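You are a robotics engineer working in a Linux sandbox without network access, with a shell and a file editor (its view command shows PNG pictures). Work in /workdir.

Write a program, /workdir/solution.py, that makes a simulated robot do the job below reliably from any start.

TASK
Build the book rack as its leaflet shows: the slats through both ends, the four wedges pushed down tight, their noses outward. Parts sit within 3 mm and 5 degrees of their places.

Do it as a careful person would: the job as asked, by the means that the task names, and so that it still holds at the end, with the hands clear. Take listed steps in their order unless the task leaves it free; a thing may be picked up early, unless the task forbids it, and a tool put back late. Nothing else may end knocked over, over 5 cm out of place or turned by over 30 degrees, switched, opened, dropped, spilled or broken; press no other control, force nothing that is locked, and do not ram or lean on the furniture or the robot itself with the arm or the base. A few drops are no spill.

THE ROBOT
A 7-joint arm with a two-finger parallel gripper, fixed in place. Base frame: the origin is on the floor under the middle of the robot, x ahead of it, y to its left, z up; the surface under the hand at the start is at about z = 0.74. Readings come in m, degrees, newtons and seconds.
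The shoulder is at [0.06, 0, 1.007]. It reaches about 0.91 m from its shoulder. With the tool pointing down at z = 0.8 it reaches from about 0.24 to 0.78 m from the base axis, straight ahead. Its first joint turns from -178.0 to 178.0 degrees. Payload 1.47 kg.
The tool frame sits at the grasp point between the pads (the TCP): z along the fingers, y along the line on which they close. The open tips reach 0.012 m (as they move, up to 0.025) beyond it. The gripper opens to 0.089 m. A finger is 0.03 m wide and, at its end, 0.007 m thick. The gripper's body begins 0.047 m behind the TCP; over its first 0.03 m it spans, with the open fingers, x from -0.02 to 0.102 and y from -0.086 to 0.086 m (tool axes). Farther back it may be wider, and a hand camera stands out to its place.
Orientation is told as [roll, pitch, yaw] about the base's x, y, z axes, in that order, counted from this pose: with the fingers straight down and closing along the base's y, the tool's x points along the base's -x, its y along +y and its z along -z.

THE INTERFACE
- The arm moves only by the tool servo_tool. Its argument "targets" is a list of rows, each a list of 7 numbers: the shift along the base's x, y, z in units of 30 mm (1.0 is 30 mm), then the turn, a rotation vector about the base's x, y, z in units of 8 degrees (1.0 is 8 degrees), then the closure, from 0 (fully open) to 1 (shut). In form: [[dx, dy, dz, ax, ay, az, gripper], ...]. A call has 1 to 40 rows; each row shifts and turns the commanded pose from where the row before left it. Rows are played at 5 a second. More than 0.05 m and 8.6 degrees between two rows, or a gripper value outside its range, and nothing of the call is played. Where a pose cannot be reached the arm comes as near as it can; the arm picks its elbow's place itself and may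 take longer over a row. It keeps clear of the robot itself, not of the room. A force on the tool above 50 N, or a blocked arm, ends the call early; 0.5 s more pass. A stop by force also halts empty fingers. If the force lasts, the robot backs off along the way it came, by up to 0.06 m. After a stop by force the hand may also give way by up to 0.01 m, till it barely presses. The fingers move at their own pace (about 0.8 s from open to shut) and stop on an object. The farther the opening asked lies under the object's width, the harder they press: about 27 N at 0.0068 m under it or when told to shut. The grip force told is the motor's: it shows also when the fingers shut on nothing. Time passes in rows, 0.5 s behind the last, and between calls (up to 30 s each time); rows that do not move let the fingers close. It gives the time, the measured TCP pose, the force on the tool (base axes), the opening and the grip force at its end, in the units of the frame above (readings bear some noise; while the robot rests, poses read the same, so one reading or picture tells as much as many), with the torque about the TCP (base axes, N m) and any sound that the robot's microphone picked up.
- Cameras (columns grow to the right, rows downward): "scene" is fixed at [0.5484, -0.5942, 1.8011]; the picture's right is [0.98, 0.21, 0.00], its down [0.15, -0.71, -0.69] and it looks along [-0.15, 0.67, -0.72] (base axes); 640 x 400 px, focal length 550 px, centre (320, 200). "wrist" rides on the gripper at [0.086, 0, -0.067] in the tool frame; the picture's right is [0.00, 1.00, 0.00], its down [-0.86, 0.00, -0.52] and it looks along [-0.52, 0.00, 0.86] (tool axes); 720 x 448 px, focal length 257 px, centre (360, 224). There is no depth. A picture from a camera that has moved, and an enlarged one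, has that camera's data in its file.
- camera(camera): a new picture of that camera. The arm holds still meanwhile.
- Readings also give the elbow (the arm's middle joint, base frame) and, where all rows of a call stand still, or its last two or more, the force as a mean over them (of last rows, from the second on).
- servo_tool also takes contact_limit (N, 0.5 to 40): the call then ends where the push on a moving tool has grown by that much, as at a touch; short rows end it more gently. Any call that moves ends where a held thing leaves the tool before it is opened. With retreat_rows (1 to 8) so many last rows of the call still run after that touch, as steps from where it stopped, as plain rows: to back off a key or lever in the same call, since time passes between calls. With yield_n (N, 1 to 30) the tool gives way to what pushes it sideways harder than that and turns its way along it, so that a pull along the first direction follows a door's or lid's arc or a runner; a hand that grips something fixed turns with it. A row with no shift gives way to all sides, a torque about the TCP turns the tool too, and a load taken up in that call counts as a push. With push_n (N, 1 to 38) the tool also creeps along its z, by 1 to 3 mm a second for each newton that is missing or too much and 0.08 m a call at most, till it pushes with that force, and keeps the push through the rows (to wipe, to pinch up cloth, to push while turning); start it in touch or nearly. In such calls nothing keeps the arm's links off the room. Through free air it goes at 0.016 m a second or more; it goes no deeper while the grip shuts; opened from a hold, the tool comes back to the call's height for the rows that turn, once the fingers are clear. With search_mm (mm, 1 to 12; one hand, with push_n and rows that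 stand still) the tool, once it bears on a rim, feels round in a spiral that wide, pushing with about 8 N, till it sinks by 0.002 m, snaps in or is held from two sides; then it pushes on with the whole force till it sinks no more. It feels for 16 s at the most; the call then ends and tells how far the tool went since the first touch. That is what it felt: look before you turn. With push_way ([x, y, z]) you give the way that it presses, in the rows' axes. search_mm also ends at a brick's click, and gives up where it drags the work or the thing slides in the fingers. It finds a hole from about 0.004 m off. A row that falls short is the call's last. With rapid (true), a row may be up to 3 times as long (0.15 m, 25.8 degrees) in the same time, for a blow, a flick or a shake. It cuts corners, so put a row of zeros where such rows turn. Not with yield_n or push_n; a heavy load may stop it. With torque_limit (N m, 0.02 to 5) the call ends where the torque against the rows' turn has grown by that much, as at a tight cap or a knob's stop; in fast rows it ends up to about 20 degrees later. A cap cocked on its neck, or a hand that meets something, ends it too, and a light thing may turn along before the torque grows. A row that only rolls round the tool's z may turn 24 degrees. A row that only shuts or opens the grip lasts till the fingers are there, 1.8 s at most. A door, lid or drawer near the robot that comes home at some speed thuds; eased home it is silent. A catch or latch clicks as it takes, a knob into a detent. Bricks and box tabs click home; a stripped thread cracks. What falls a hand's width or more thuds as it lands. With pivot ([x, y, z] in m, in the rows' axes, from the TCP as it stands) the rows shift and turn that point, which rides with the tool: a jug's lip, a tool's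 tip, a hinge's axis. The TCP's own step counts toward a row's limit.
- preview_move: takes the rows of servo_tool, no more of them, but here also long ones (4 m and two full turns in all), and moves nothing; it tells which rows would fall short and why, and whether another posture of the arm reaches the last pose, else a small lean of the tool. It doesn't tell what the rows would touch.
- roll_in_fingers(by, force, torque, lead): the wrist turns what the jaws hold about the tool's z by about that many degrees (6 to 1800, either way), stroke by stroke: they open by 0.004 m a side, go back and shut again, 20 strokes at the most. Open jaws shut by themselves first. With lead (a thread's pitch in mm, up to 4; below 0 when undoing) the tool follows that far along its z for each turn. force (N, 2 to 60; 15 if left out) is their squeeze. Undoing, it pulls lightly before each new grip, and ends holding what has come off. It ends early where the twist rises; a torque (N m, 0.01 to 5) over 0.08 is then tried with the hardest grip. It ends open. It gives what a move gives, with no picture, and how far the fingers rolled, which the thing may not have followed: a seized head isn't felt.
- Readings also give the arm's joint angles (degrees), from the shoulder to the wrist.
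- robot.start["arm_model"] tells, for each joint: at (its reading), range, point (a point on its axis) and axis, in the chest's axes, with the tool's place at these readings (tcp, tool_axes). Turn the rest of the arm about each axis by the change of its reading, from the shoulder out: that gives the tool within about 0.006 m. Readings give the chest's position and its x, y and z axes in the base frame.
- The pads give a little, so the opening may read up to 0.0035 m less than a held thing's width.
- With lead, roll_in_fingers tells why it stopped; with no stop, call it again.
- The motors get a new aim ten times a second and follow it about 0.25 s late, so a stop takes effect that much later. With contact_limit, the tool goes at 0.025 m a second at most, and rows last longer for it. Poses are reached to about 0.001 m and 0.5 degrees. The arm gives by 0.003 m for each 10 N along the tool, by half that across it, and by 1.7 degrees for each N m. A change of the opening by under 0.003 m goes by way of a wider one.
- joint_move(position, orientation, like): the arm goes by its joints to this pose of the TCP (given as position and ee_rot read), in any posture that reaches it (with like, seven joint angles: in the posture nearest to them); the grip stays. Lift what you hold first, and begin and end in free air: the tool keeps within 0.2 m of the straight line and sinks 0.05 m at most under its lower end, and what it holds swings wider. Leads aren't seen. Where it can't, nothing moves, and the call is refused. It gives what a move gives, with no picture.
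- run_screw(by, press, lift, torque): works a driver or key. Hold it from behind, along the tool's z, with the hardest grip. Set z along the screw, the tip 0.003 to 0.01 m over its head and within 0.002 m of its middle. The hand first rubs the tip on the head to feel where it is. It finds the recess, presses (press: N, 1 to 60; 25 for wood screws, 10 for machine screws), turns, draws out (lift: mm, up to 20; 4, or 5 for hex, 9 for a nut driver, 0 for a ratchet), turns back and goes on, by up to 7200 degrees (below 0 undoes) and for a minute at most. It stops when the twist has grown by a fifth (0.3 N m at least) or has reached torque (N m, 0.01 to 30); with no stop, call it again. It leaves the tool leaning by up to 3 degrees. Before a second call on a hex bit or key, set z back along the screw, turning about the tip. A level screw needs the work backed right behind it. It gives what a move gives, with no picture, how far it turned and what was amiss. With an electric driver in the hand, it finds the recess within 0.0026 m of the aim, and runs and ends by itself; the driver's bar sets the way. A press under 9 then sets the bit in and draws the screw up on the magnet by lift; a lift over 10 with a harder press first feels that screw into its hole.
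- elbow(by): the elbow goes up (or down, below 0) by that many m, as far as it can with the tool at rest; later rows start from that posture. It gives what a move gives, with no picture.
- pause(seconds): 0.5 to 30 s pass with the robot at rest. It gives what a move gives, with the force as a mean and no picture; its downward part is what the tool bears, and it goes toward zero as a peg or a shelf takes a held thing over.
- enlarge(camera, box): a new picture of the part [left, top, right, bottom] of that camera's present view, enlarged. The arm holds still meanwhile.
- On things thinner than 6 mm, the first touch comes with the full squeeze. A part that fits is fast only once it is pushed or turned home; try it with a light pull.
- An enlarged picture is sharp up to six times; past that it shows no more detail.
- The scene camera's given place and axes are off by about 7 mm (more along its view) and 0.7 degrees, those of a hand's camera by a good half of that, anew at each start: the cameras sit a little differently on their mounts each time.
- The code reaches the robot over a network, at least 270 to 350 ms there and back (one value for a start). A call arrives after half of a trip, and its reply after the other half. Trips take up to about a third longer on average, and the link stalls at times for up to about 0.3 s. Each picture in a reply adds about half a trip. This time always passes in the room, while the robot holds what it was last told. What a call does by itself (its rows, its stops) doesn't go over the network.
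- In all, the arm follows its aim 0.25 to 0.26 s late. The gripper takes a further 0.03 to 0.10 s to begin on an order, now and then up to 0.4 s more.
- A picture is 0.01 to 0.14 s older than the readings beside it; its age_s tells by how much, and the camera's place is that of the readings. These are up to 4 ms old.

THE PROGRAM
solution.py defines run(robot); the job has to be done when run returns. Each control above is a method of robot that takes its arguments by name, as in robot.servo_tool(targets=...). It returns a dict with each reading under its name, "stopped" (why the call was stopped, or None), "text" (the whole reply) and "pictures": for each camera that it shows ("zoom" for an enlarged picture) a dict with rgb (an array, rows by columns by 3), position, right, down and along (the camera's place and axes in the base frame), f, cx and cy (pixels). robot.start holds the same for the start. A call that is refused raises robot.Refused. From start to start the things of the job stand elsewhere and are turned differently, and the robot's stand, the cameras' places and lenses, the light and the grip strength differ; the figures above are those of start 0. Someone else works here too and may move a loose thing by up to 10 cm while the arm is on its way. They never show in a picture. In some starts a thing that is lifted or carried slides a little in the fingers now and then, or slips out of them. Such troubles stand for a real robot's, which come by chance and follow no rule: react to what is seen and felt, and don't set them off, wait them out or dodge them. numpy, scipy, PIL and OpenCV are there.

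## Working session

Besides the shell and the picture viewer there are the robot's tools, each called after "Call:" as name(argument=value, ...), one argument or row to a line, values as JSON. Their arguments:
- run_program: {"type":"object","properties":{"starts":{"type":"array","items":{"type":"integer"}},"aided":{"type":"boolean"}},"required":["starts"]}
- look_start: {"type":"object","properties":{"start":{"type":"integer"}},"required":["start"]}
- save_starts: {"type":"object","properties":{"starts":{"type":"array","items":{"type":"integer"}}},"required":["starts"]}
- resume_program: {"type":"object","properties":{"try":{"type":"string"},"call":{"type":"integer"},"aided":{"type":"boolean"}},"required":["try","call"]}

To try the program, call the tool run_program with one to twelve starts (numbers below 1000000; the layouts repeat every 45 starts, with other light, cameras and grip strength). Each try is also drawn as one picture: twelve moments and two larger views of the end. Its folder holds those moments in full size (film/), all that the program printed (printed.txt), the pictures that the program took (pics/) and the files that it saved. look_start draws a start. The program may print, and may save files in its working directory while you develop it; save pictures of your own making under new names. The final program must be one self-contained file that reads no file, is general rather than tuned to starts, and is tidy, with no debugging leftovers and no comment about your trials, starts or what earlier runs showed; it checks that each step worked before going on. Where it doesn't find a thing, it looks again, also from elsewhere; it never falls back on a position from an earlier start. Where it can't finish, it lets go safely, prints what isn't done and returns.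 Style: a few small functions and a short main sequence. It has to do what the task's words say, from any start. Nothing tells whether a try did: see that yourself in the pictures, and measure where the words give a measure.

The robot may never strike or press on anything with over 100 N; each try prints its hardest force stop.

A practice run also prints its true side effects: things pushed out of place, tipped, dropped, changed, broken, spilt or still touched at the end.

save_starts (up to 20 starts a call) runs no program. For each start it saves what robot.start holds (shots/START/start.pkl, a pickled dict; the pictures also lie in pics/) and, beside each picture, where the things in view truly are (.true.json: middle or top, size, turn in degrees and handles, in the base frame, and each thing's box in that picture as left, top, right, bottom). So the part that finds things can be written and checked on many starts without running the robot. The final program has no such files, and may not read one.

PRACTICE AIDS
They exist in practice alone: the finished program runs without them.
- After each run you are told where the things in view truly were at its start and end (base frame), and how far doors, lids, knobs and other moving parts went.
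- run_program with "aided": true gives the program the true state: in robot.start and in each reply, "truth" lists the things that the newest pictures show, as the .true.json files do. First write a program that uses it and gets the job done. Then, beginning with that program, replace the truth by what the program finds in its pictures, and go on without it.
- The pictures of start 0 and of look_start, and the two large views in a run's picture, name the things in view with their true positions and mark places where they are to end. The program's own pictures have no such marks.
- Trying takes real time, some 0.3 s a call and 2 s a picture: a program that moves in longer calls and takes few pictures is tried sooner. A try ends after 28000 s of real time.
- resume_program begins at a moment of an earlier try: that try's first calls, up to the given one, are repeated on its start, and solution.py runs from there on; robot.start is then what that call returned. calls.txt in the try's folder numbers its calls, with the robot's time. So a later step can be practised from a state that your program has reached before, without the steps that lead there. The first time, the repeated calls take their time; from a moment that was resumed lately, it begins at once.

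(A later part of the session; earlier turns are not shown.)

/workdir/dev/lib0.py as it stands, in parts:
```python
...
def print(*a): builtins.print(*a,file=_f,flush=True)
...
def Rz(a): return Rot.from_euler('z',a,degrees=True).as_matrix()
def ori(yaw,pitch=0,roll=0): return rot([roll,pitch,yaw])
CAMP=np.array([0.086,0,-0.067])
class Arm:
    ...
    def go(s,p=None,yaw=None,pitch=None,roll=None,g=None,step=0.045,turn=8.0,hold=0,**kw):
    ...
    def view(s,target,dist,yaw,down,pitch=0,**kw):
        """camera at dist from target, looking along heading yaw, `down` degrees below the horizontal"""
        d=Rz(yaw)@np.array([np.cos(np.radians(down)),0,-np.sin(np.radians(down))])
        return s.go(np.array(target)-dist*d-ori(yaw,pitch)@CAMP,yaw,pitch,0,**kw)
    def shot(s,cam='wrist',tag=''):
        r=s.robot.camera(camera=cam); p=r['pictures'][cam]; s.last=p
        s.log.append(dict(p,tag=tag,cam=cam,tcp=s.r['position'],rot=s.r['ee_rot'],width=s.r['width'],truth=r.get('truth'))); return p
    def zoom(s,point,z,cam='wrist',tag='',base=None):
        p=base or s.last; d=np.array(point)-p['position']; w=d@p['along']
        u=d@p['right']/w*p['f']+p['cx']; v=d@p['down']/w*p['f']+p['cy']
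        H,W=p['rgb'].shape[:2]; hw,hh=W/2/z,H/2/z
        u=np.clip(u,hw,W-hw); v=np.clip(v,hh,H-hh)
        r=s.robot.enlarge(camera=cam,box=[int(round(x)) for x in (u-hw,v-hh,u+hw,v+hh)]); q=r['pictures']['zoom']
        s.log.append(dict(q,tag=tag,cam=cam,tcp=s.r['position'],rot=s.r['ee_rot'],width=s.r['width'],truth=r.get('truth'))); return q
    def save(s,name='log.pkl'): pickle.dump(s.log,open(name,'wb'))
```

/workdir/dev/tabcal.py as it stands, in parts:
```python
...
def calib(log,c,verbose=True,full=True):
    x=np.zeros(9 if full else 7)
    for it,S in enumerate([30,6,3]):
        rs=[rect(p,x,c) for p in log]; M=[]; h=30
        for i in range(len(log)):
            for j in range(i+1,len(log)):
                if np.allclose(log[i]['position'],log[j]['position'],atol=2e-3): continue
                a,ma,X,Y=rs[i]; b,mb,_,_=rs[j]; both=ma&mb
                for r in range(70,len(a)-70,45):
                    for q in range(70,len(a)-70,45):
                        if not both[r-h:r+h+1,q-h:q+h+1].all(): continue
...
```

View /tmp/m.png

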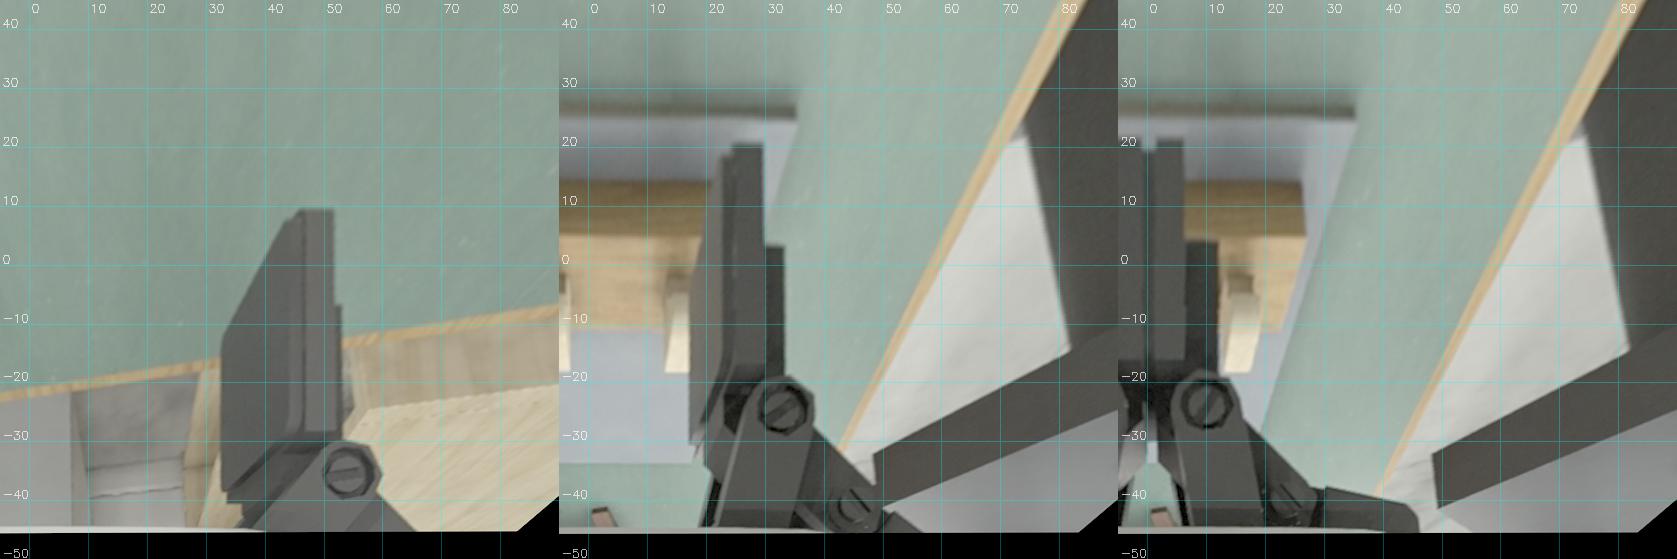

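```bash
cd /workdir
cat > dev/p1_shapes.py <<'EOF'
"""Build the wedged book rack in the leaflet's order: end, slats, wedges, end, wedges.

Parts are found by fitting their known shapes to the edges in wrist pictures.
Lengths are in metres, angles in degrees, poses are 4 x 4 matrices in the base frame.
"""
import cv2
import numpy as np
from scipy.optimize import least_squares
from scipy.spatial import ConvexHull, cKDTree
from scipy.spatial.transform import Rotation

TABLE = 0.74
MM = 0.001


# ---------------------------------------------------------------- poses

def pose(xyz=(0, 0, 0), roll=0, pitch=0, yaw=0):
    frame = np.eye(4)
    frame[:3, :3] = Rotation.from_euler("xyz", [roll, pitch, yaw], degrees=True).as_matrix()
    frame[:3, 3] = xyz
    return frame


def shift(x=0, y=0, z=0):
    return pose((x, y, z))


def twist(six):
    """The small motion given by a shift and a rotation vector."""
    frame = pose(six[:3])
    frame[:3, :3] = Rotation.from_rotvec(six[3:], degrees=True).as_matrix()
    return frame


def untwist(frame):
    return np.r_[frame[:3, 3], Rotation.from_matrix(frame[:3, :3]).as_rotvec(degrees=True)]


def place(frame, points):
    return np.asarray(points) @ frame[:3, :3].T + frame[:3, 3]


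def yaw_of(frame):
    return np.degrees(np.arctan2(frame[1, 0], frame[0, 0]))


def wrap(angle):
    return (angle + 180) % 360 - 180


def unit(vectors):
    return vectors / (np.linalg.norm(vectors, axis=-1, keepdims=True) + 1e-12)


inv = np.linalg.inv
norm = np.linalg.norm


# ---------------------------------------------------------------- shapes

SHARP, SMOOTH, OPENING, INLAY = range(4)


class Solid:
    """A union of convex pieces, each given by its corners."""

    def __init__(self, pieces):
        self.hulls = [ConvexHull(piece) for piece in pieces]
        self.planes = [np.unique(hull.equations.round(7), axis=0) for hull in self.hulls]
        self.corners = np.concatenate(pieces)

    def gap(self, points):
        """About how far each point is from the solid; negative inside."""
        return np.min([(points @ p[:, :3].T + p[:, 3]).max(1) for p in self.planes], axis=0)

    def hides(self, eye, points):
        hidden = np.zeros(len(points), bool)
        for p in self.planes:
            rate = (points - eye) @ p[:, :3].T
            cross = -(p[:, :3] @ eye + p[:, 3]) / np.where(rate == 0, 1e-12, rate)
            enter = np.where(rate < 0, cross, 0).max(1)
            hidden |= enter < np.where(rate >= 0, cross, 1).min(1).clip(max=1)
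        return hidden

    def grid(self, step, margin=0.0):
        low, high = self.corners.min(0) - margin, self.corners.max(0) + margin
        axes = [np.linspace(a + MM, b - MM, int((b - a) / step) + 2) for a, b in zip(low, high)]
        return np.stack(np.meshgrid(*axes), -1).reshape(-1, 3)


class Shape(Solid):
    """A solid with its colours and with points along its edges and markings."""

    def __init__(self, pieces, colours, spacing, marks=(), keep=lambda points: True):
        super().__init__(pieces)
        self.colours = colours
        rows = np.concatenate([edge_points(*edge, spacing) for edge in self.hull_edges()])
        points, _, first, second, _ = rows[:, :15].reshape(-1, 5, 3).transpose(1, 0, 2)
        bare = [self.gap(points + 3e-4 * a - 1e-4 * unit(b - a * (a * b).sum(1)[:, None])) > 1e-4
                for a, b in ((first, second), (second, first))]
        rows = np.concatenate([rows[bare[0] & bare[1] & keep(points)]]
                              + [edge_points(*edge, spacing) for mark in marks for edge in mark])
        self.kind = rows[:, 15]
        self.points, self.along, self.first, self.second, self.inward = (
            rows[:, :15].reshape(-1, 5, 3).transpose(1, 0, 2))
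        cloud = self.grid(0.008)
        self.cloud = cloud[(self.gap(cloud) < 0) & keep(cloud)]

    def hull_edges(self):
        for hull in self.hulls:
            normals = hull.equations[:, :3]
            for i, neighbours in enumerate(hull.neighbors):
                for k, j in enumerate(neighbours):
                    bend = normals[i] @ normals[j]
                    if i < j and bend < 0.9999:
                        a, b = hull.points[np.delete(hull.simplices[i], k)]
                        yield (a, b, normals[i], normals[j], -normals[i] - normals[j],
                               SHARP if bend < 0.7 else SMOOTH)


def edge_points(a, b, first, second, inward, kind, spacing):
    count = max(1, round(norm(b - a) / spacing))
    points = a + np.outer((np.arange(count) + 0.5) / count, b - a)
    return np.c_[points, np.tile(np.r_[unit(b - a), first, second, unit(inward), kind], (count, 1))]


def mark(outline, axis, level, kind):
    """The edges of a convex outline drawn on the face at that level of that axis."""
    corners = np.insert(outline[ConvexHull(outline).vertices], axis, level, axis=1)
    normal = np.eye(3)[axis] * np.sign(level)
    return [(a, b, normal, normal, corners.mean(0) - (a + b) / 2, kind)
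            for a, b in zip(corners, np.roll(corners, 1, axis=0))]


def prism(outline, axis, low, high):
    return np.concatenate([np.insert(np.asarray(outline, float), axis, level, axis=1) for level in (low, high)])


def rectangle(a, b):
    return np.array([[u, v] for u in a for v in b], float)


def arc(centre, radius, angles):
    angles = np.radians(angles)
    return np.asarray(centre) + radius * np.c_[np.cos(angles), np.sin(angles)]


END_HALF = 9 * MM           # half the thickness of an end
END_TOP = 124 * MM
MORTISE_Y, MORTISE_Z = 33 * MM, 45 * MM
SHOULDER, SLAT_TIP, SLAT_HALF = 80 * MM, 135 * MM, 6 * MM
HOLE_OUTER = 112.3 * MM     # the wall of a slat's hole on which the wedge bears
WEDGE_LENGTH = 64 * MM
WEDGE_PROUD = 35 * MM       # how far a tight wedge stands out of its tenon, or out of the holder

WALNUT, CREAM, BOARD, GREEN = [(0.47, 0.06)], [(0.28, 0.11)], [(0.14, -0.15)], [(0.0, 0.0)]
ORANGE = [(0.6, 0.26), (0.75, 0.36), (0.9, 0.46)]


def end_shape():
    """Origin on the table under the middle; x through the plate, z up."""
    hub = np.array([0, 60])
    outlines = [rectangle((-67.5, 67.5), (8, 58)), arc(hub, 61.5, np.arange(-10, 191, 20))]
    outlines += [arc(arc(hub, 50, [a])[0], 15, a + np.arange(-60, 61, 24)) for a in range(20, 161, 20)]
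    pieces = [prism(outline * MM, 0, -END_HALF, END_HALF) for outline in outlines]
    foot = np.array([(-45, 0), (45, 0), (45, 6), (12, 16), (-12, 16), (-45, 6)]) * MM
    pieces += [prism(foot, 1, side * 48 * MM, side * 66 * MM) for side in (-1, 1)]
    marks = []
    for face in (-1, 1):
        for a in range(20, 161, 20):
            petal = np.r_[arc(arc(hub, 12, [a])[0], 1.2, [a - 97, a + 97]),
                          arc(arc(hub, 49.5, [a])[0], 6.1, a + np.linspace(-97, 97, 7))]
            marks.append(mark(petal * MM, 0, face * (END_HALF + 0.2 * MM), INLAY))
        for side in (-1, 1):
            mortise = rectangle((-15.2, 15.2), (-6.15, 6.15)) * MM + (side * MORTISE_Y, MORTISE_Z)
            marks.append(mark(mortise, 0, face * END_HALF, OPENING))
    return Shape(pieces, WALNUT, 4 * MM, marks)


def slat_shape():
    """Origin in the middle; x along the slat, z through its thickness."""
    pieces = [prism(rectangle((-SHOULDER, SHOULDER), (-0.021, 0.021)), 2, -SLAT_HALF, SLAT_HALF)]
    marks = []
    for side in (-1, 1):
        pieces.append(np.r_[prism(rectangle((-15, 15), (-6, 6)) * MM, 0, side * 0.07, side * 0.125),
                            prism(rectangle((-10, 10), (-3, 3)) * MM, 0, side * 0.13, side * SLAT_TIP)])
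        hole = rectangle((side * 0.096, side * HOLE_OUTER), (-6.5 * MM, 6.5 * MM))
        marks += [mark(hole, 2, face * SLAT_HALF, OPENING) for face in (-1, 1)]
    return Shape(pieces, ORANGE, 3 * MM, marks)


def wedge_shape(shown=1.0):
    """Origin at the top of the flat back; x towards the nose, z up. Only so much of its length shows."""
    shank = np.array([(0, 0), (16.3, 0), (16.3, -17), (11.3, -64), (0, -64)]) * MM
    nose = arc((16.3, -8.2), 8.2, np.linspace(-90, 90, 10)) * MM
    return Shape([prism(outline, 1, -6 * MM, 6 * MM) for outline in (shank, nose)], CREAM, 1.5 * MM,
                 keep=lambda points: points[:, 2] > -shown)


def fingertip(opening):
    """How far the fingers reach beyond the TCP."""
    return 0.025 - 2.75 * (opening - 0.02) ** 2


def finger_shape(opening):
    """The two fingertips, in the tool frame."""
    tip, pieces = fingertip(opening), []
    for side in (-1, 1):
        face = side * opening / 2
        pieces.append(prism(rectangle((-0.015, 0.015), (tip - 0.04, tip)), 1, face + side * 2 * MM, face + side * 7 * MM))
        pieces.append(prism(rectangle((-0.015, 0.015), (tip - 0.04, tip - 2 * MM)), 1, face, face + side * 3 * MM))
    return Shape(pieces, None, 1.5 * MM, keep=lambda points: points[:, 2] > tip - np.where(points[:, 0] > 0, 0.014, 0.03))


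def hand_solid(opening):
    """Fingers, links, body and camera, in the tool frame."""
    tip, face = fingertip(opening), opening / 2
    pieces = [prism(rectangle((-0.021, 0.104), (-0.045, 0.045)), 2, -0.046, -0.1),
              prism(rectangle((-0.075, 0.05), (-0.05, 0.05)), 2, -0.085, -0.3)]
    for side in (-1, 1):
        finger = np.array([(face, tip), (face + 0.008, tip), (face + 0.012, tip - 0.017),
                           (face + 0.012, tip - 0.05), (face, tip - 0.05)])
        links = np.array([(face + 0.002, tip - 0.039), (face + 0.017, tip - 0.039), (face + 0.047, -0.037),
                          (face + 0.047, -0.08), (0.005, -0.08), (face / 2, -0.044)])
        pieces += [prism(finger * (side, 1), 0, -0.0155, 0.0155), prism(links * (side, 1), 0, -0.02, 0.02)]
    return Solid(pieces)


END, SLAT, WEDGE, WEDGE_HEAD = end_shape(), slat_shape(), wedge_shape(), wedge_shape(0.031)
EOF
cat > dev/p2_vision.py <<'EOF'


# ---------------------------------------------------------------- vision

def log_colour(rgb):
    return np.log(rgb.astype(np.float32) + 6)


def chroma(colour):
    return np.stack([colour[..., 0] - colour[..., 1], colour[..., 1] - colour[..., 2]], -1)


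def table_tint(rgb):
    """The chroma of the green table top; all colours are told relative to it."""
    tints = chroma(log_colour(cv2.blur(rgb, (5, 5)))).reshape(-1, 2)
    return np.median(tints[(tints[:, 0] < -0.1) & (tints[:, 1] > 0)], axis=0)


def camera_pose(picture):
    frame = pose(picture["position"])
    frame[:3, :3] = Rotation.from_matrix(np.c_[picture["right"], picture["down"], picture["along"]]).as_matrix()
    return frame


class Lens:
    """What is learnt about a camera: the error of its told pose, and its colour cast."""

    def __init__(self, tint):
        self.error, self.tint = np.eye(4), tint


class View:
    """A picture, with the (solid, pose) pairs that are known to stand in the way."""

    def __init__(self, picture, lens, tool=None, blockers=()):
        self.lens, self.tool, self.blockers = lens, tool, list(blockers)
        self.told = camera_pose(picture)
        self.rgb, self.f = picture["rgb"], picture["f"]
        self.centre = np.array([picture["cx"], picture["cy"]]) - 0.5

    @property
    def camera(self):
        return self.told @ self.lens.error

    def project(self, points):
        local = place(inv(self.camera), points)
        return self.f * local[..., :2] / local[..., 2:].clip(0.01) + self.centre

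    def shows(self, points, border=4):
        pixels = self.project(points)
        shown = ((pixels > border) & (pixels < np.array(self.rgb.shape[1::-1]) - border)).all(1)
        for solid, frame in self.blockers:
            shown &= ~solid.hides(place(inv(frame), self.camera[:3, 3]), place(inv(frame), points))
        return shown

    def likeness(self, colour, colours):
        """From 0 to 1: how well each colour agrees with one of those; with None, how dark it is."""
        if colours is None:
            return 1 / (1 + np.exp(5 * (colour.mean(-1) - 4.1)))
        tint = chroma(colour) - self.lens.tint
        return np.max([np.exp(-((tint - c) ** 2).sum(-1) / (2 * 0.11 ** 2)) for c in colours], axis=0)


class Profiles:
    """The edge strength along short lines across each edge point of a shape that a view shows."""
    HALF = 12

    def __init__(self, shape, frame, view, reach, blockers):
        eye = place(inv(frame), view.camera[:3, 3])
        sight = unit(eye - shape.points)
        facing = np.array([(sight * normal).sum(1) for normal in (shape.first, shape.second)])
        rim = (facing.max(0) > 0) & (facing.min(0) <= 0.02)
        inner = (facing.min(0) > 0.15) & (shape.kind != SMOOTH) & (shape.colours is not None)
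        chosen = np.flatnonzero((rim & (shape.kind <= SMOOTH)) | inner)
        chosen = chosen[~shape.hides(eye, shape.points[chosen] + 0.6 * MM * sight[chosen])]
        chosen = chosen[view.shows(place(frame, shape.points[chosen]))]
        for solid, other in blockers:
            local = inv(other) @ frame
            chosen = chosen[~solid.hides(place(local, eye), place(local, shape.points[chosen] + MM * sight[chosen]))]
        self.view, self.points = view, shape.points[chosen]
        self.pixels = view.project(place(frame, self.points))
        along, inward = (view.project(place(frame, self.points + 1e-4 * way[chosen])) - self.pixels
                         for way in (shape.along, shape.inward))
        self.normal = unit(along)[:, ::-1] * (1, -1)
        self.normal *= np.where((self.normal * inward).sum(1) > 0, -1, 1)[:, None]
        self.scale = view.f / max(place(inv(view.camera) @ frame, shape.cloud.mean(0))[2], 0.07)
        self.step = max(0.6, reach * self.scale / self.HALF)
        self.rim, self.kind = rim[chosen], shape.kind[chosen]
        self.strength = self.measure(shape) if len(chosen) else np.zeros((0, 2 * self.HALF + 1))

    def measure(self, shape):
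        image = cv2.GaussianBlur(self.view.rgb.astype(np.float32), (0, 0), 0.6 * self.step)
        out = self.normal[:, None] * (np.arange(-self.HALF - 2, self.HALF + 3) * self.step)[:, None]
        side = self.normal[:, None, ::-1] * (1, -1) * max(1.5, self.step)
        colour = np.mean([cv2.remap(image, np.float32(self.pixels[:, None] + out + k * side), None,
                                    cv2.INTER_LINEAR, borderMode=cv2.BORDER_REPLICATE) for k in (-1, 0, 1)], axis=0)
        logs = log_colour(colour)
        change = (colour[:, 3:-1] - colour[:, 1:-3]) / (6 + (colour[:, 4:] + colour[:, :-4]) / 2)
        light = change.mean(-1)
        strength = np.hypot(light, 2 * norm(change - light[..., None], axis=-1))
        like = self.view.likeness(logs, shape.colours)
        inside, outside = like[:, :-4], like[:, 4:]
        weight = np.where(self.rim[:, None], 0.1 + np.sqrt(inside) * (1 - 0.8 * outside),
                          0.1 + 0.6 * np.sqrt(np.maximum(inside, outside)))
        strength *= np.where(self.kind[:, None] == INLAY, light < 0, weight)
        return strength / (strength + 0.1)

    def offsets(self, frame):
        """Where the points lie on their lines, in steps, with the shape at that pose."""
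        return ((self.view.project(place(frame, self.points)) - self.pixels) * self.normal).sum(1) / self.step

    def peaks(self, near, width):
        """The strongest edge near those offsets, and how strong it is."""
        s = self.strength
        steps = np.arange(1 - self.HALF, self.HALF)
        summit = (s[:, 1:-1] >= s[:, :-2]) & (s[:, 1:-1] >= s[:, 2:])
        value = s[:, 1:-1] * summit * np.exp(-0.5 * ((steps - near[:, None]) / width) ** 2)
        rows, best = np.arange(len(s)), value.argmax(1)
        a, b, c = (1 / (1 - s[rows, best + k]) for k in range(3))
        return steps[best] + np.clip((a - c) / (2 * (a - 2 * b + c) - 1e-9), -0.5, 0.5), value[rows, best]


class Fit:
    """The pose, near a guess, at which a shape's edges best agree with some views.

    spread tells how far the guess may be off: in mm along, and in degrees about, the axes of `about`.
    score is the mean strength of the edges where the shape then has them.
    """

    def __init__(self, shape, guess, views, spread, about=None, blockers=()):
        self.shape, self.guess = shape, guess
        self.about = guess if about is None else about
        self.spread = np.array(spread) * [MM, MM, MM, 1, 1, 1]
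        self.off, self.score, self.lines = np.zeros(6), 0.0, []
        radius = norm(place(inv(self.about) @ guess, shape.cloud), axis=1).mean()
        reach = 2.5 * max(self.spread[:3].max(), np.radians(self.spread[3:].max()) * radius)
        share, random = 1.0, np.random.default_rng(0)
        for _ in range(6):
            self.lines = [Profiles(shape, self.pose, view, reach * share, blockers) for view in views]
            self.lines = [line for line in self.lines if len(line.points) >= 8]
            if not self.lines:
                return
            self.improve(share, random)
            share = max(share / 2.2, 0.8 * MM / reach)
        self.score = np.concatenate([line.peaks(line.offsets(self.pose), 1.2 + 0.25 * MM * line.scale / line.step)[1]
                                     for line in self.lines]).mean()

    @property
    def pose(self):
        return self.posed(self.off)

    def posed(self, off):
        return self.about @ twist(off * self.spread) @ inv(self.about) @ self.guess

    def improve(self, share, random):
        """A random search over the profiles, then weighted least squares on the nearest edges."""
        slope = np.concatenate([np.array([line.offsets(self.posed(self.off + 0.01 * axis)) * 100
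                                          for axis in np.eye(6)]).T for line in self.lines])
        strength = np.pad(np.concatenate([line.strength for line in self.lines]), ((0, 0), (1, 1)))
        rows, step = np.arange(len(slope))[:, None], np.zeros(6)
        for size in share * np.array([1.0, 0.6, 0.35, 0.2]):
            trials = np.r_[[step], step + size * random.standard_normal((500, 6))]
            columns = np.rint(slope @ trials.T + Profiles.HALF + 1).astype(int).clip(0, 2 * Profiles.HALF + 2)
            step = trials[np.argmax(strength[rows, columns].mean(0) - 0.002 * ((self.off + trials) ** 2).sum(1))]
        splits = np.cumsum([len(line.points) for line in self.lines])[:-1]
        for width in (2.0, 1.5, 1.5):
            near = slope @ step
            found, value = np.concatenate([line.peaks(part, width) for line, part
                                           in zip(self.lines, np.split(near, splits))], axis=1)
            weighted = slope.T * 0.3 * value ** 2 / (1 + (found - near) ** 2)
            step = np.linalg.solve(weighted @ slope + np.eye(6), weighted @ found - self.off)
        self.off = self.off + step


def calibrate(lens, fixed, moving):
    """Find the camera's error from single-view fits: of things whose true pose is known, given as
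    (fit, pose), and of one thing seen from several sides. Returns that thing's pose."""
    def misses(fit, frame, noise):
        line, (found, value) = fit.lines[0], edges[fit]
        return (line.offsets(frame) - found) * line.step / line.scale / noise * value * 4 / norm(value)

    def residuals(x):
        lens.error = twist(x[:6] * scale)
        parts = [misses(fit, frame, 0.15 * MM) for fit, frame in fixed]
        parts += [misses(fit, first @ twist(x[6:] * scale), 0.3 * MM) for fit in moving]
        return np.concatenate(parts + [x[:6] / [5, 5, 8, 0.5, 0.5, 0.5], x[6:] / 20])

    scale = np.array([MM, MM, MM, 1, 1, 1])
    edges = {fit: fit.lines[0].peaks(fit.lines[0].offsets(fit.seen_at(lens)), 2.0)
             for fit in [f for f, _ in fixed] + list(moving)}
    first = moving[0].pose if moving else np.eye(4)
    x = least_squares(residuals, np.r_[untwist(lens.error) / scale, np.zeros(6)], loss="soft_l1", f_scale=0.5).x
    lens.error = twist(x[:6] * scale)
    return first @ twist(x[6:] * scale)
EOF
python3 - <<'EOF'
s=open('/workdir/dev/p2_vision.py').read()
s=s.replace("""        self.score = np.concatenate([line.peaks(line.offsets(self.pose), 1.2 + 0.25 * MM * line.scale / line.step)[1]
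                                     for line in self.lines]).mean()
""","""        self.edges = [line.peaks(line.offsets(self.pose), 1.2 + 0.25 * MM * line.scale / line.step)
                      for line in self.lines]
        self.score = np.concatenate([value for _, value in self.edges]).mean()
""")
s=s.replace("line, (found, value) = fit.lines[0], edges[fit]","line, (found, value) = fit.lines[0], fit.edges[0]")
s=s.replace("""    edges = {fit: fit.lines[0].peaks(fit.lines[0].offsets(fit.seen_at(lens)), 2.0)
             for fit in [f for f, _ in fixed] + list(moving)}
""","")
open('/workdir/dev/p2_vision.py','w').write(s)
EOF
cat > dev/build.py <<'EOF'
import glob
src=''.join(open(f).read() for f in sorted(glob.glob('/workdir/dev/p[0-9]_*.py')))
open('/workdir/dev/core.py','w').write(src)
EOF
cat > dev/viz.py <<'EOF'
import numpy as np,cv2
def overlay(fit,k=0,zoom=1,crop=False,label=''):
    if not fit.lines: return np.zeros((100,100,3),'u1')
    l=fit.lines[k]; im=cv2.resize(np.ascontiguousarray(l.view.rgb[...,::-1]),None,fx=zoom,fy=zoom,interpolation=cv2.INTER_CUBIC)
    px=(l.view.project(l.points@fit.pose[:3,:3].T+fit.pose[:3,3])+0.5)*zoom-0.5
    for p,v in zip(px,fit.edges[k][1]):
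        cv2.circle(im,tuple((p*16).round().astype(int).tolist()),18,(0,255,0) if v>0.3 else (0,0,255),-1,cv2.LINE_AA,4)
    if crop:
        a=np.maximum(px.min(0)-30,0).astype(int); b=(px.max(0)+30).astype(int); im=im[a[1]:b[1],a[0]:b[0]].copy()
    cv2.putText(im,'%s %.2f'%(label,fit.score),(3,14),0,0.5,(0,255,255),1)
    return im
def sheet(ims,cols,w,h,out='/tmp/m.png'):
    M=np.zeros((h*((len(ims)+cols-1)//cols),w*cols,3),'u1')
    for k,im in enumerate(ims):
        s=min(w/im.shape[1],h/im.shape[0]); im=cv2.resize(im,(min(w,int(im.shape[1]*s)),min(h,int(im.shape[0]*s))),interpolation=cv2.INTER_AREA)
        M[k//cols*h:k//cols*h+im.shape[0],k%cols*w:k%cols*w+im.shape[1]]=im
    cv2.imwrite(out,M)
EOF
cat > /tmp/a.py <<'EOF'
import sys,time,pickle; sys.path.insert(0,'/workdir/dev')
t=time.time()
from core import *
from viz import *
print('import',time.time()-t,len(END.points),len(SLAT.points),len(WEDGE.points))
np.set_printoptions(precision=2,suppress=True,linewidth=150)
st=pickle.load(open('shots/1/start.pkl','rb')); FLIP=pose(pitch=180)
mount=inv(pose(st['position'],*st['ee_rot'])@FLIP)@camera_pose(st['pictures']['wrist']); print(untwist(mount)*[1e3,1e3,1e3,1,1,1])
L=pickle.load(open('runs/005_start1/log.pkl','rb')); W=pickle.load(open('runs/008_start1/log.pkl','rb'))
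lens=Lens(table_tint(L[0]['rgb']))
def V(p,hand=True):
    tool=camera_pose(p)@inv(mount); return View(p,lens,tool,[(hand_solid(p['width']),tool)] if hand else [])
S=lambda T: untwist(T)*[1e3,1e3,1e3,1,1,1]
ims=[]; fits=[]
v=V(L[2],False); t=time.time(); ff=Fit(finger_shape(0.0889),v.tool,[v],(5,5,6,.5,.5,.5)); print(time.time()-t,ff.score,ff.off*ff.spread); ims.append(overlay(ff,zoom=2,crop=True))
calibrate(lens,[(ff,v.tool)],[]); print('fingers',S(lens.error))
for i in range(1,16,2):
    t=time.time(); f=Fit(END,pose((0.403,0.441,0.742),yaw=-42),[V(L[i])],(4,4,4,2,2,3)); fits.append(f)
    print(i,round(time.time()-t,2),round(f.score,2),S(f.pose))
    if i in(5,11): ims.append(overlay(f))
T=calibrate(lens,[],fits); print('end',S(lens.error),S(T))
lens.error=lens.error@twist(np.zeros(6))
for sh,T,i,sp in [(SLAT,pose((0.127,0.604,0.767),yaw=48),19,(3,3,3,1,1,2)),(WEDGE_HEAD,pose((0.553,0.177,0.814),yaw=-56)@shift(-0.012),3,(3,3,3,2,2,3)),(WEDGE_HEAD,pose((0.553,0.177,0.814),yaw=-56)@shift(-0.012),1,(3,3,3,2,2,3))]:
    f=Fit(sh,T,[V(W[i])],sp); print(f.score,S(f.pose)); ims.append(overlay(f,crop=True))
sheet(ims,3,560,400)
EOF
python3 dev/build.py; python3 /tmp/a.py
```

```text
import 0.5683982372283936 1144 560 320
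[ 86.6   -0.2  -68.5  -24.38 -24.37  87.63]
0.07736968994140625 0.689970046992623 [-0.   -0.    0.   -0.15 -0.09  0.05]
fingers [ 2.03 -0.43 -1.03  0.26 -0.16 -0.11]
1 0.01 0.0 [403. 441. 742.   0.   0. -42.]
3 0.01 0.0 [403. 441. 742.   0.   0. -42.]
5 0.01 0.0 [403. 441. 742.   0.   0. -42.]
7 0.0 0.0 [403. 441. 742.   0.   0. -42.]
9 0.01 0.0 [403. 441. 742.   0.   0. -42.]
11 0.01 0.0 [403. 441. 742.   0.   0. -42.]
13 0.01 0.0 [403. 441. 742.   0.   0. -42.]
15 0.01 0.0 [403. 441. 742.   0.   0. -42.]Traceback (most recent call last):
  File "/tmp/a.py", line 21, in <module>
    T=calibrate(lens,[],fits); print('end',S(lens.error),S(T))
  File "/workdir/dev/core.py", line 421, in calibrate
    x = least_squares(residuals, np.r_[untwist(lens.error) / scale, np.zeros(6)], loss="soft_l1", f_scale=0.5).x
        ~~~~~~~~~~~~~^^^^^^^^^^^^^^^^^^^^^^^^^^^^^^^^^^^^^^^^^^^^^^^^^^^^^^^^^^^^^^^^^^^^^^^^^^^^^^^^^^^^^^^^^
    return func(*args, **kwargs)
    vector_fun = VectorFunction(
        fun_wrapped,
    ...<6 lines>...
        workers=workers
    )
    self._update_fun()
    ~~~~~~~~~~~~~~~~^^
    self.f = self.fun_wrapped(xp_copy(self.x))
             ~~~~~~~~~~~~~~~~^^^^^^^^^^^^^^^^^
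    return np.atleast_1d(self.fun(x))
                         ~~~~~~~~^^^
    return self.f(x, *self.args, **self.kwargs)
           ~~~~~~^^^^^^^^^^^^^^^^^^^^^^^^^^^^^^
  File "/workdir/dev/core.py", line 416, in residuals
    parts += [misses(fit, first @ twist(x[6:] * scale), 0.3 * MM) for fit in moving]
              ~~~~~~^^^^^^^^^^^^^^^^^^^^^^^^^^^^^^^^^^^^^^^^^^^^^
  File "/workdir/dev/core.py", line 410, in misses
    line, (found, value) = fit.lines[0], fit.edges[0]
                           ~~~~~~~~~^^^
IndexError: list index out of range
```

View /tmp/m.png

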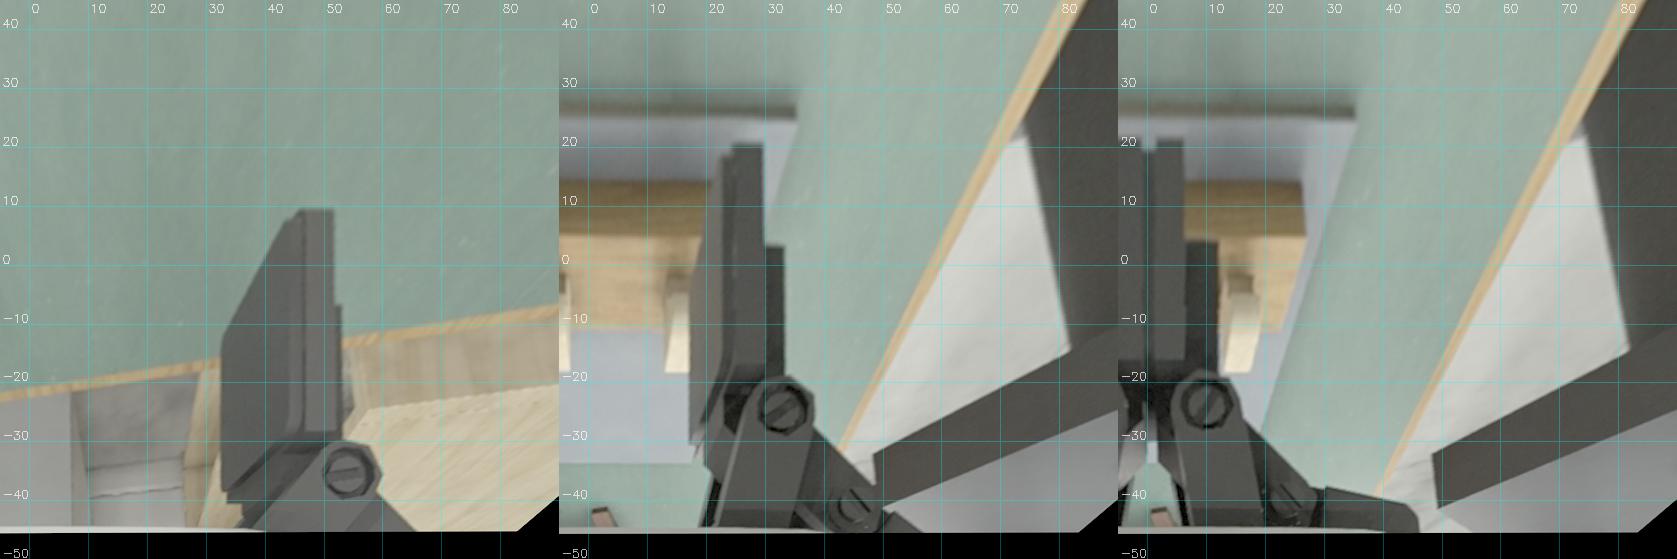

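```bash
cd /workdir; rm -f /tmp/m.png; python3 - <<'EOF'
s=open('/workdir/dev/p1_shapes.py').read()
s=s.replace('''def hand_solid(opening):
    """Fingers, links, body and camera, in the tool frame."""
    tip, face = fingertip(opening), opening / 2
    pieces = [prism(rectangle((-0.021, 0.104), (-0.045, 0.045)), 2, -0.046, -0.1),
              prism(rectangle((-0.075, 0.05), (-0.05, 0.05)), 2, -0.085, -0.3)]
''','''def hand_solid(opening, camera=True):
    """Fingers, links, body and camera, in the tool frame."""
    tip, face = fingertip(opening), opening / 2
    pieces = [prism(rectangle((-0.021, 0.104 if camera else 0.035), (-0.045, 0.045)), 2, -0.047, -0.1),
              prism(rectangle((-0.075, 0.05), (-0.05, 0.05)), 2, -0.085, -0.3)]
''')
open('/workdir/dev/p1_shapes.py','w').write(s)
EOF
sed -i "s/hand_solid(p\['width'\])/hand_solid(p['width'],False)/" /tmp/a.py; python3 dev/build.py; python3 /tmp/a.py 2>&1 | tail -20
```

```text
import 0.5306181907653809 1144 560 320
[ 86.6   -0.2  -68.5  -24.38 -24.37  87.63]
0.07660579681396484 0.689970046992623 [-0.   -0.    0.   -0.15 -0.09  0.05]
fingers [ 2.03 -0.43 -1.03  0.26 -0.16 -0.11]
1 0.12 0.53 [399.5  445.17 741.39  -0.3    0.28 -39.47]
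3 0.1 0.52 [400.86 445.13 740.62   0.22   0.2  -38.97]
5 0.13 0.57 [400.93 445.58 741.71   0.29  -0.12 -38.95]
7 0.11 0.52 [399.6  443.77 737.72   1.18  -0.5  -39.18]
9 0.16 0.57 [400.86 444.97 742.1    0.24   0.02 -39.1 ]
11 0.17 0.55 [400.42 445.26 741.91   0.46   0.17 -39.5 ]
13 0.18 0.53 [399.46 444.23 741.89  -0.35   0.21 -38.86]
15 0.17 0.54 [399.62 445.27 741.66   0.13   0.07 -39.16]
end [ 1.46 -1.15 -0.2   0.34 -0.1  -0.06] [400.18 445.01 739.96   0.01  -0.04 -39.11]
0.6608488059353668 [127.57 603.95 765.24  -0.03  -0.16  48.41]
0.539757943920962 [545.54 187.03 811.82  -0.85  -0.12 -56.42]
0.6491541628830741 [546.3  187.2  813.61  -0.54   0.29 -56.09]
```

View /tmp/m.png

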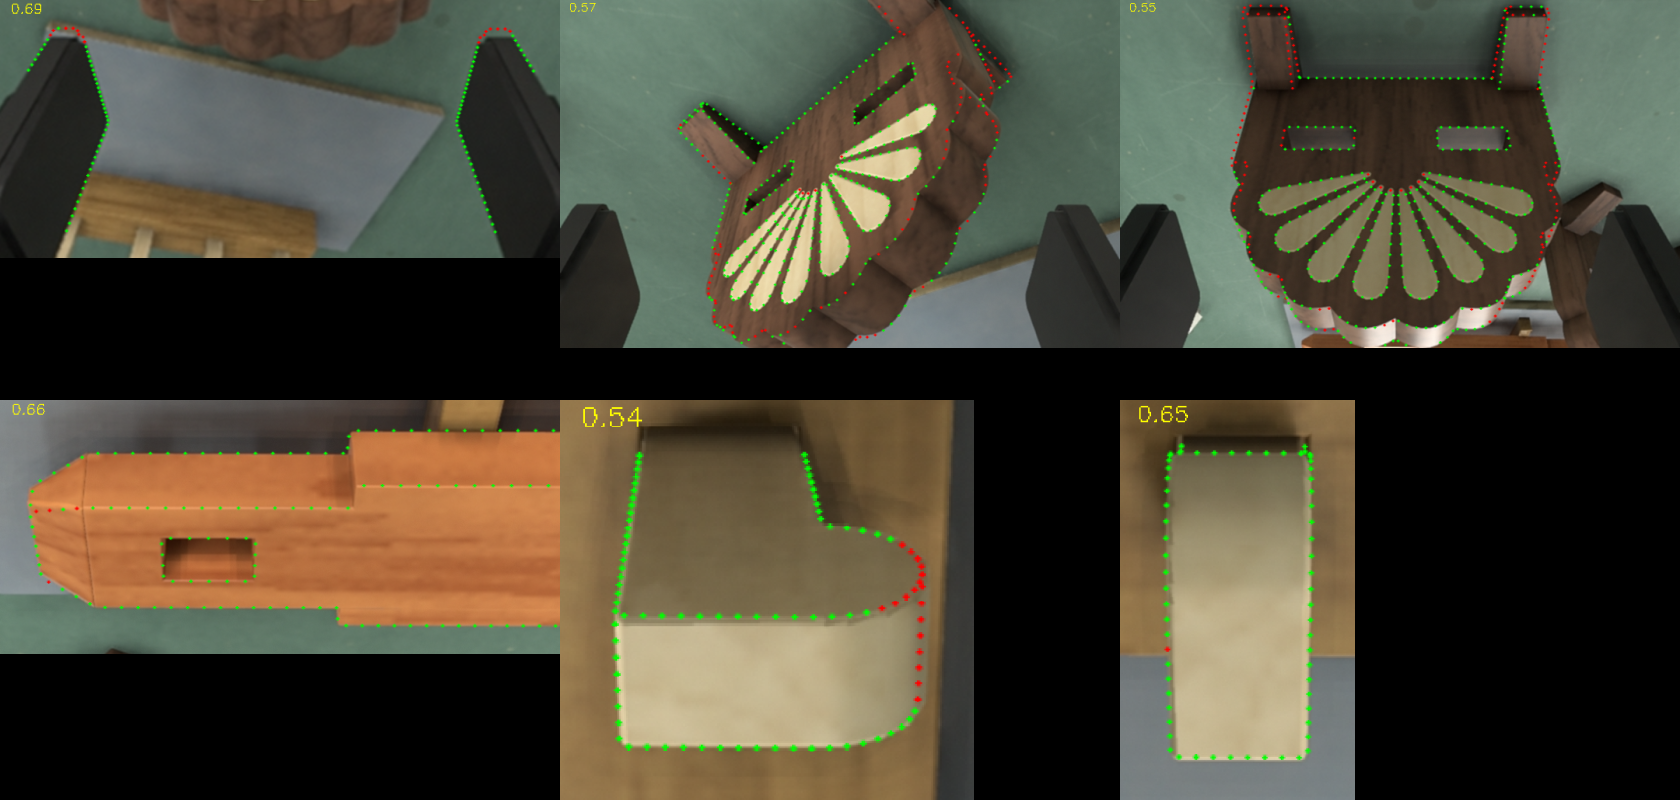

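```bash
cd /workdir; cat > solution.py <<'EOF'
import sys,os
sys.path.insert(0,'/workdir/dev')
from lib0 import *
def run(robot):
    a=Arm(robot)
    T=robot.start['truth']
    e=min([t for t in T if t['name']=='rack end'],key=lambda t:np.hypot(t['centre'][0]-0.36,t['centre'][1]-0.36)); c=np.array(e['centre'])
    az=np.degrees(np.arctan2(c[1],c[0]-0.06))
    a.go([a.p[0],a.p[1],1.05])
    def visit(c,dist,yaw,down,pitch,roll,z,tag):
        d=Rz(yaw)@np.array([np.cos(np.radians(down)),0,-np.sin(np.radians(down))])
        t=np.array(c)-dist*d-ori(yaw,pitch,roll)@CAMP
        a.go([a.p[0],a.p[1],max(a.p[2],0.93)])
        a.go([t[0],t[1],max(t[2],0.93)],yaw,pitch,roll)
        a.go(t,hold=2); a.shot(tag=tag); a.zoom(c,z,tag=tag)
    for dy,dist,down,pitch,roll in [(-40,0.24,40,-12,0),(-40,0.3,85,35,0),(-90,0.24,50,0,0),(-90,0.28,70,10,25),(-135,0.26,45,-15,0),(-180,0.24,80,30,0),(-180,0.36,60,0,0),(-225,0.24,50,0,0),(-270,0.28,70,10,-25),(-270,0.24,40,-15,0),(-315,0.24,70,20,0)]:
        visit(c,dist,az+dy,down,pitch,roll,dist*11,'end')
    a.go([0.4,0.36,0.93],az-270,15,0)
    for g in (0,0.3,0.53,0.86):
        a.go(g=g,hold=4); a.shot(tag='fing'); a.zoom(a.p+ori(a.yaw,15)[:,2]*0.0,2.5 if g<0.4 else 4,tag='fing')
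    a.save()
EOF
```

```text
(no output)
```

Call:
run_program(
  starts=[11,17,12],
  aided=true,
)

```text
start 11: the program ran to its end; ended at 78 s after 69 calls; force stops 0; side effects: none; picture: runs/010_start11/film.png
truly, at the start (base frame, m): rack end middle [0.357, 0.375, 0.802], turned -159.0 degrees; rack end middle [0.435, 0.126, 0.811], turned 24.0 degrees; slat middle [0.068, 0.64, 0.767], turned 51.0 degrees; slat middle [0.134, 0.587, 0.767], turned 51.0 degrees; wedge middle [0.524, 0.064, 0.782], turned -47.0 degrees; wedge middle [0.564, 0.102, 0.782], turned -47.0 degrees; wedge middle [0.605, 0.139, 0.782], turned -47.0 degrees; wedge middle [0.645, 0.177, 0.782], turned -47.0 degrees; slat board middle [0.101, 0.614, 0.75], turned -39.0 degrees; duster middle [-0.115, 0.732, 0.758], its own corners [[-0.116, 0.819, 0.741], [-0.004, 0.764, 0.753], [-0.161, 0.6, 0.741], [-0.22, 0.778, 0.741]], 34% lying open
truly, at the end (base frame, m): rack end middle [0.357, 0.375, 0.802], turned -159.0 degrees; rack end middle [0.435, 0.126, 0.811], turned 24.0 degrees; slat middle [0.068, 0.64, 0.767], turned 51.0 degrees; slat middle [0.134, 0.587, 0.767], turned 51.0 degrees; wedge middle [0.524, 0.064, 0.782], turned -47.0 degrees; wedge middle [0.564, 0.102, 0.782], turned -47.0 degrees; wedge middle [0.605, 0.139, 0.782], turned -47.0 degrees; wedge middle [0.645, 0.177, 0.782], turned -47.0 degrees; book rack leaflet middle [0.508, 0.638, 0.873], turned -41.0 degrees; wedge board middle [0.551, 0.182, 0.759], turned -47.0 degrees; slat board middle [0.101, 0.614, 0.75], turned -39.0 degrees

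start 17: the program ran to its end; ended at 79 s after 69 calls; force stops 0; side effects: none; picture: runs/010_start17/film.png
truly, at the start (base frame, m): rack end middle [0.377, 0.424, 0.802], turned 123.0 degrees; rack end middle [0.404, 0.219, 0.811], turned -133.0 degrees; slat middle [0.066, 0.594, 0.767], turned 71.0 degrees; slat middle [0.146, 0.567, 0.767], turned 71.0 degrees; wedge middle [0.443, 0.095, 0.782], turned -51.0 degrees; wedge middle [0.486, 0.13, 0.782], turned -51.0 degrees; wedge middle [0.528, 0.164, 0.782], turned -51.0 degrees; wedge middle [0.571, 0.199, 0.782], turned -51.0 degrees; slat board middle [0.106, 0.58, 0.75], turned -19.0 degrees
truly, at the end (base frame, m): rack end middle [0.377, 0.424, 0.802], turned 123.0 degrees; rack end middle [0.404, 0.219, 0.811], turned -133.0 degrees; slat middle [0.066, 0.594, 0.767], turned 71.0 degrees; slat middle [0.146, 0.567, 0.767], turned 71.0 degrees; wedge middle [0.443, 0.095, 0.782], turned -51.0 degrees; wedge middle [0.486, 0.13, 0.782], turned -51.0 degrees; wedge middle [0.528, 0.164, 0.782], turned -51.0 degrees; wedge middle [0.571, 0.199, 0.782], turned -51.0 degrees; wedge board middle [0.478, 0.211, 0.759], turned -51.0 degrees; slat board middle [0.106, 0.58, 0.75], turned -19.0 degrees; book rack leaflet middle [0.448, 0.768, 0.873], turned -51.0 degrees

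start 12: the program ran to its end; ended at 82 s after 69 calls; force stops 0; side effects: none; picture: runs/010_start12/film.png
truly, at the start (base frame, m): rack end middle [0.332, 0.421, 0.802], turned 170.0 degrees; rack end middle [0.454, 0.219, 0.811], turned 129.0 degrees; slat middle [0.104, 0.626, 0.767], turned 24.0 degrees; slat middle [0.091, 0.388, 0.751], turned 134.0 degrees; wedge middle [0.482, 0.067, 0.782], turned -50.0 degrees; wedge middle [0.525, 0.102, 0.782], turned -50.0 degrees; wedge middle [0.567, 0.137, 0.782], turned -50.0 degrees; wedge middle [0.609, 0.172, 0.782], turned -50.0 degrees; wedge board middle [0.516, 0.183, 0.759], turned -50.0 degrees
truly, at the end (base frame, m): rack end middle [0.382, 0.392, 0.802], turned 165.0 degrees; rack end middle [0.454, 0.219, 0.811], turned 129.0 degrees; slat middle [0.104, 0.626, 0.767], turned 24.0 degrees; slat middle [0.091, 0.388, 0.751], turned 134.0 degrees; wedge middle [0.482, 0.067, 0.782], turned -50.0 degrees; wedge middle [0.525, 0.102, 0.782], turned -50.0 degrees; wedge middle [0.567, 0.137, 0.782], turned -50.0 degrees; wedge middle [0.609, 0.172, 0.782], turned -50.0 degrees; wedge board middle [0.516, 0.183, 0.759], turned -50.0 degrees; book rack leaflet middle [0.561, 0.641, 0.873], turned -40.0 degrees; slat board middle [0.121, 0.588, 0.75], turned -66.0 degrees
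```

```bash
cd /workdir; grep -c short runs/010_*/log.txt; cat > /tmp/a.py <<'EOF'
import sys; sys.path.insert(0,'/workdir/dev')
from tabcal import *
out={}
for s,c in ((11,[0.357,0.375]),(17,[0.377,0.424]),(12,[0.332,0.421])):
    L=[p for p in pickle.load(open(f'runs/010_start{s}/log.pkl','rb')) if p['tag']=='end' and p['f']<300]
    out[s]=calib(L,c,full=False)
pickle.dump(out,open('dev/tabcal.pkl','wb'))
EOF
sed -i 's/enumerate(\[30,6,3\])/enumerate([38,8,3])/' dev/tabcal.py; python3 /tmp/a.py
```

```text
runs/010_start11/log.txt:0
runs/010_start12/log.txt:0
runs/010_start17/log.txt:0
287 t mm [-2.45  1.18  1.39] rot deg [ 0.053 -0.348  0.225] dz 0.95 [] med [0.084 0.124]
362 t mm [-2.51  1.2   1.38] rot deg [ 0.056 -0.337  0.213] dz 0.89 [] med [0.075 0.111]
349 t mm [-2.52  1.2   1.37] rot deg [ 0.057 -0.336  0.205] dz 0.87 [] med [0.074 0.103]
0 108 [ 0.07 -0.08] | 2 89 [-0.04 -0.08] | 3 94 [-0.05  0.1 ] | 4 90 [0.01 0.1 ] | 5 117 [ 0.07 -0.09] | 7 31 [0.11 0.01] | 8 41 [-0.15  0.08] | 9 42 [0.06 0.33] | 10 86 [-0.14  0.02] | 
532 t mm [-0.14  0.39  1.36] rot deg [ 0.3   -0.474  0.337] dz 0.72 [] med [0.178 0.182]
565 t mm [-0.21  0.48  1.21] rot deg [ 0.316 -0.465  0.332] dz 0.72 [] med [0.138 0.174]
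534 t mm [-0.22  0.43  1.06] rot deg [ 0.31  -0.468  0.324] dz 0.68 [] med [0.134 0.153]
0 147 [-0.13  0.12] | 2 167 [-0.11 -0.39] | 3 95 [ 0.2  -0.33] | 4 154 [0.12 0.12] | 5 255 [0.04 0.06] | 7 99 [-0.12  0.05] | 8 19 [ 0.06 -0.02] | 9 45 [-0.24 -0.12] | 10 87 [ 0.09 -0.01] | 
458 t mm [ 2.42  3.15 -8.59] rot deg [-0.131 -0.442 -0.471] dz 1.3 [] med [0.067 0.077]
370 t mm [ 2.49  3.33 -8.57] rot deg [-0.096 -0.452 -0.476] dz 1.35 [] med [0.059 0.083]
371 t mm [ 2.51  3.34 -8.55] rot deg [-0.094 -0.455 -0.475] dz 1.37 [] med [0.055 0.079]
0 113 [-0.04  0.05] | 2 117 [ 0.04 -0.01] | 3 84 [0.03 0.  ] | 4 83 [-0.05 -0.09] | 5 96 [0.02 0.09] | 7 50 [-0.02 -0.03] | 8 37 [-0.11 -0.07] | 9 65 [ 0.06 -0.14] | 10 97 [0.04 0.05] | 
```

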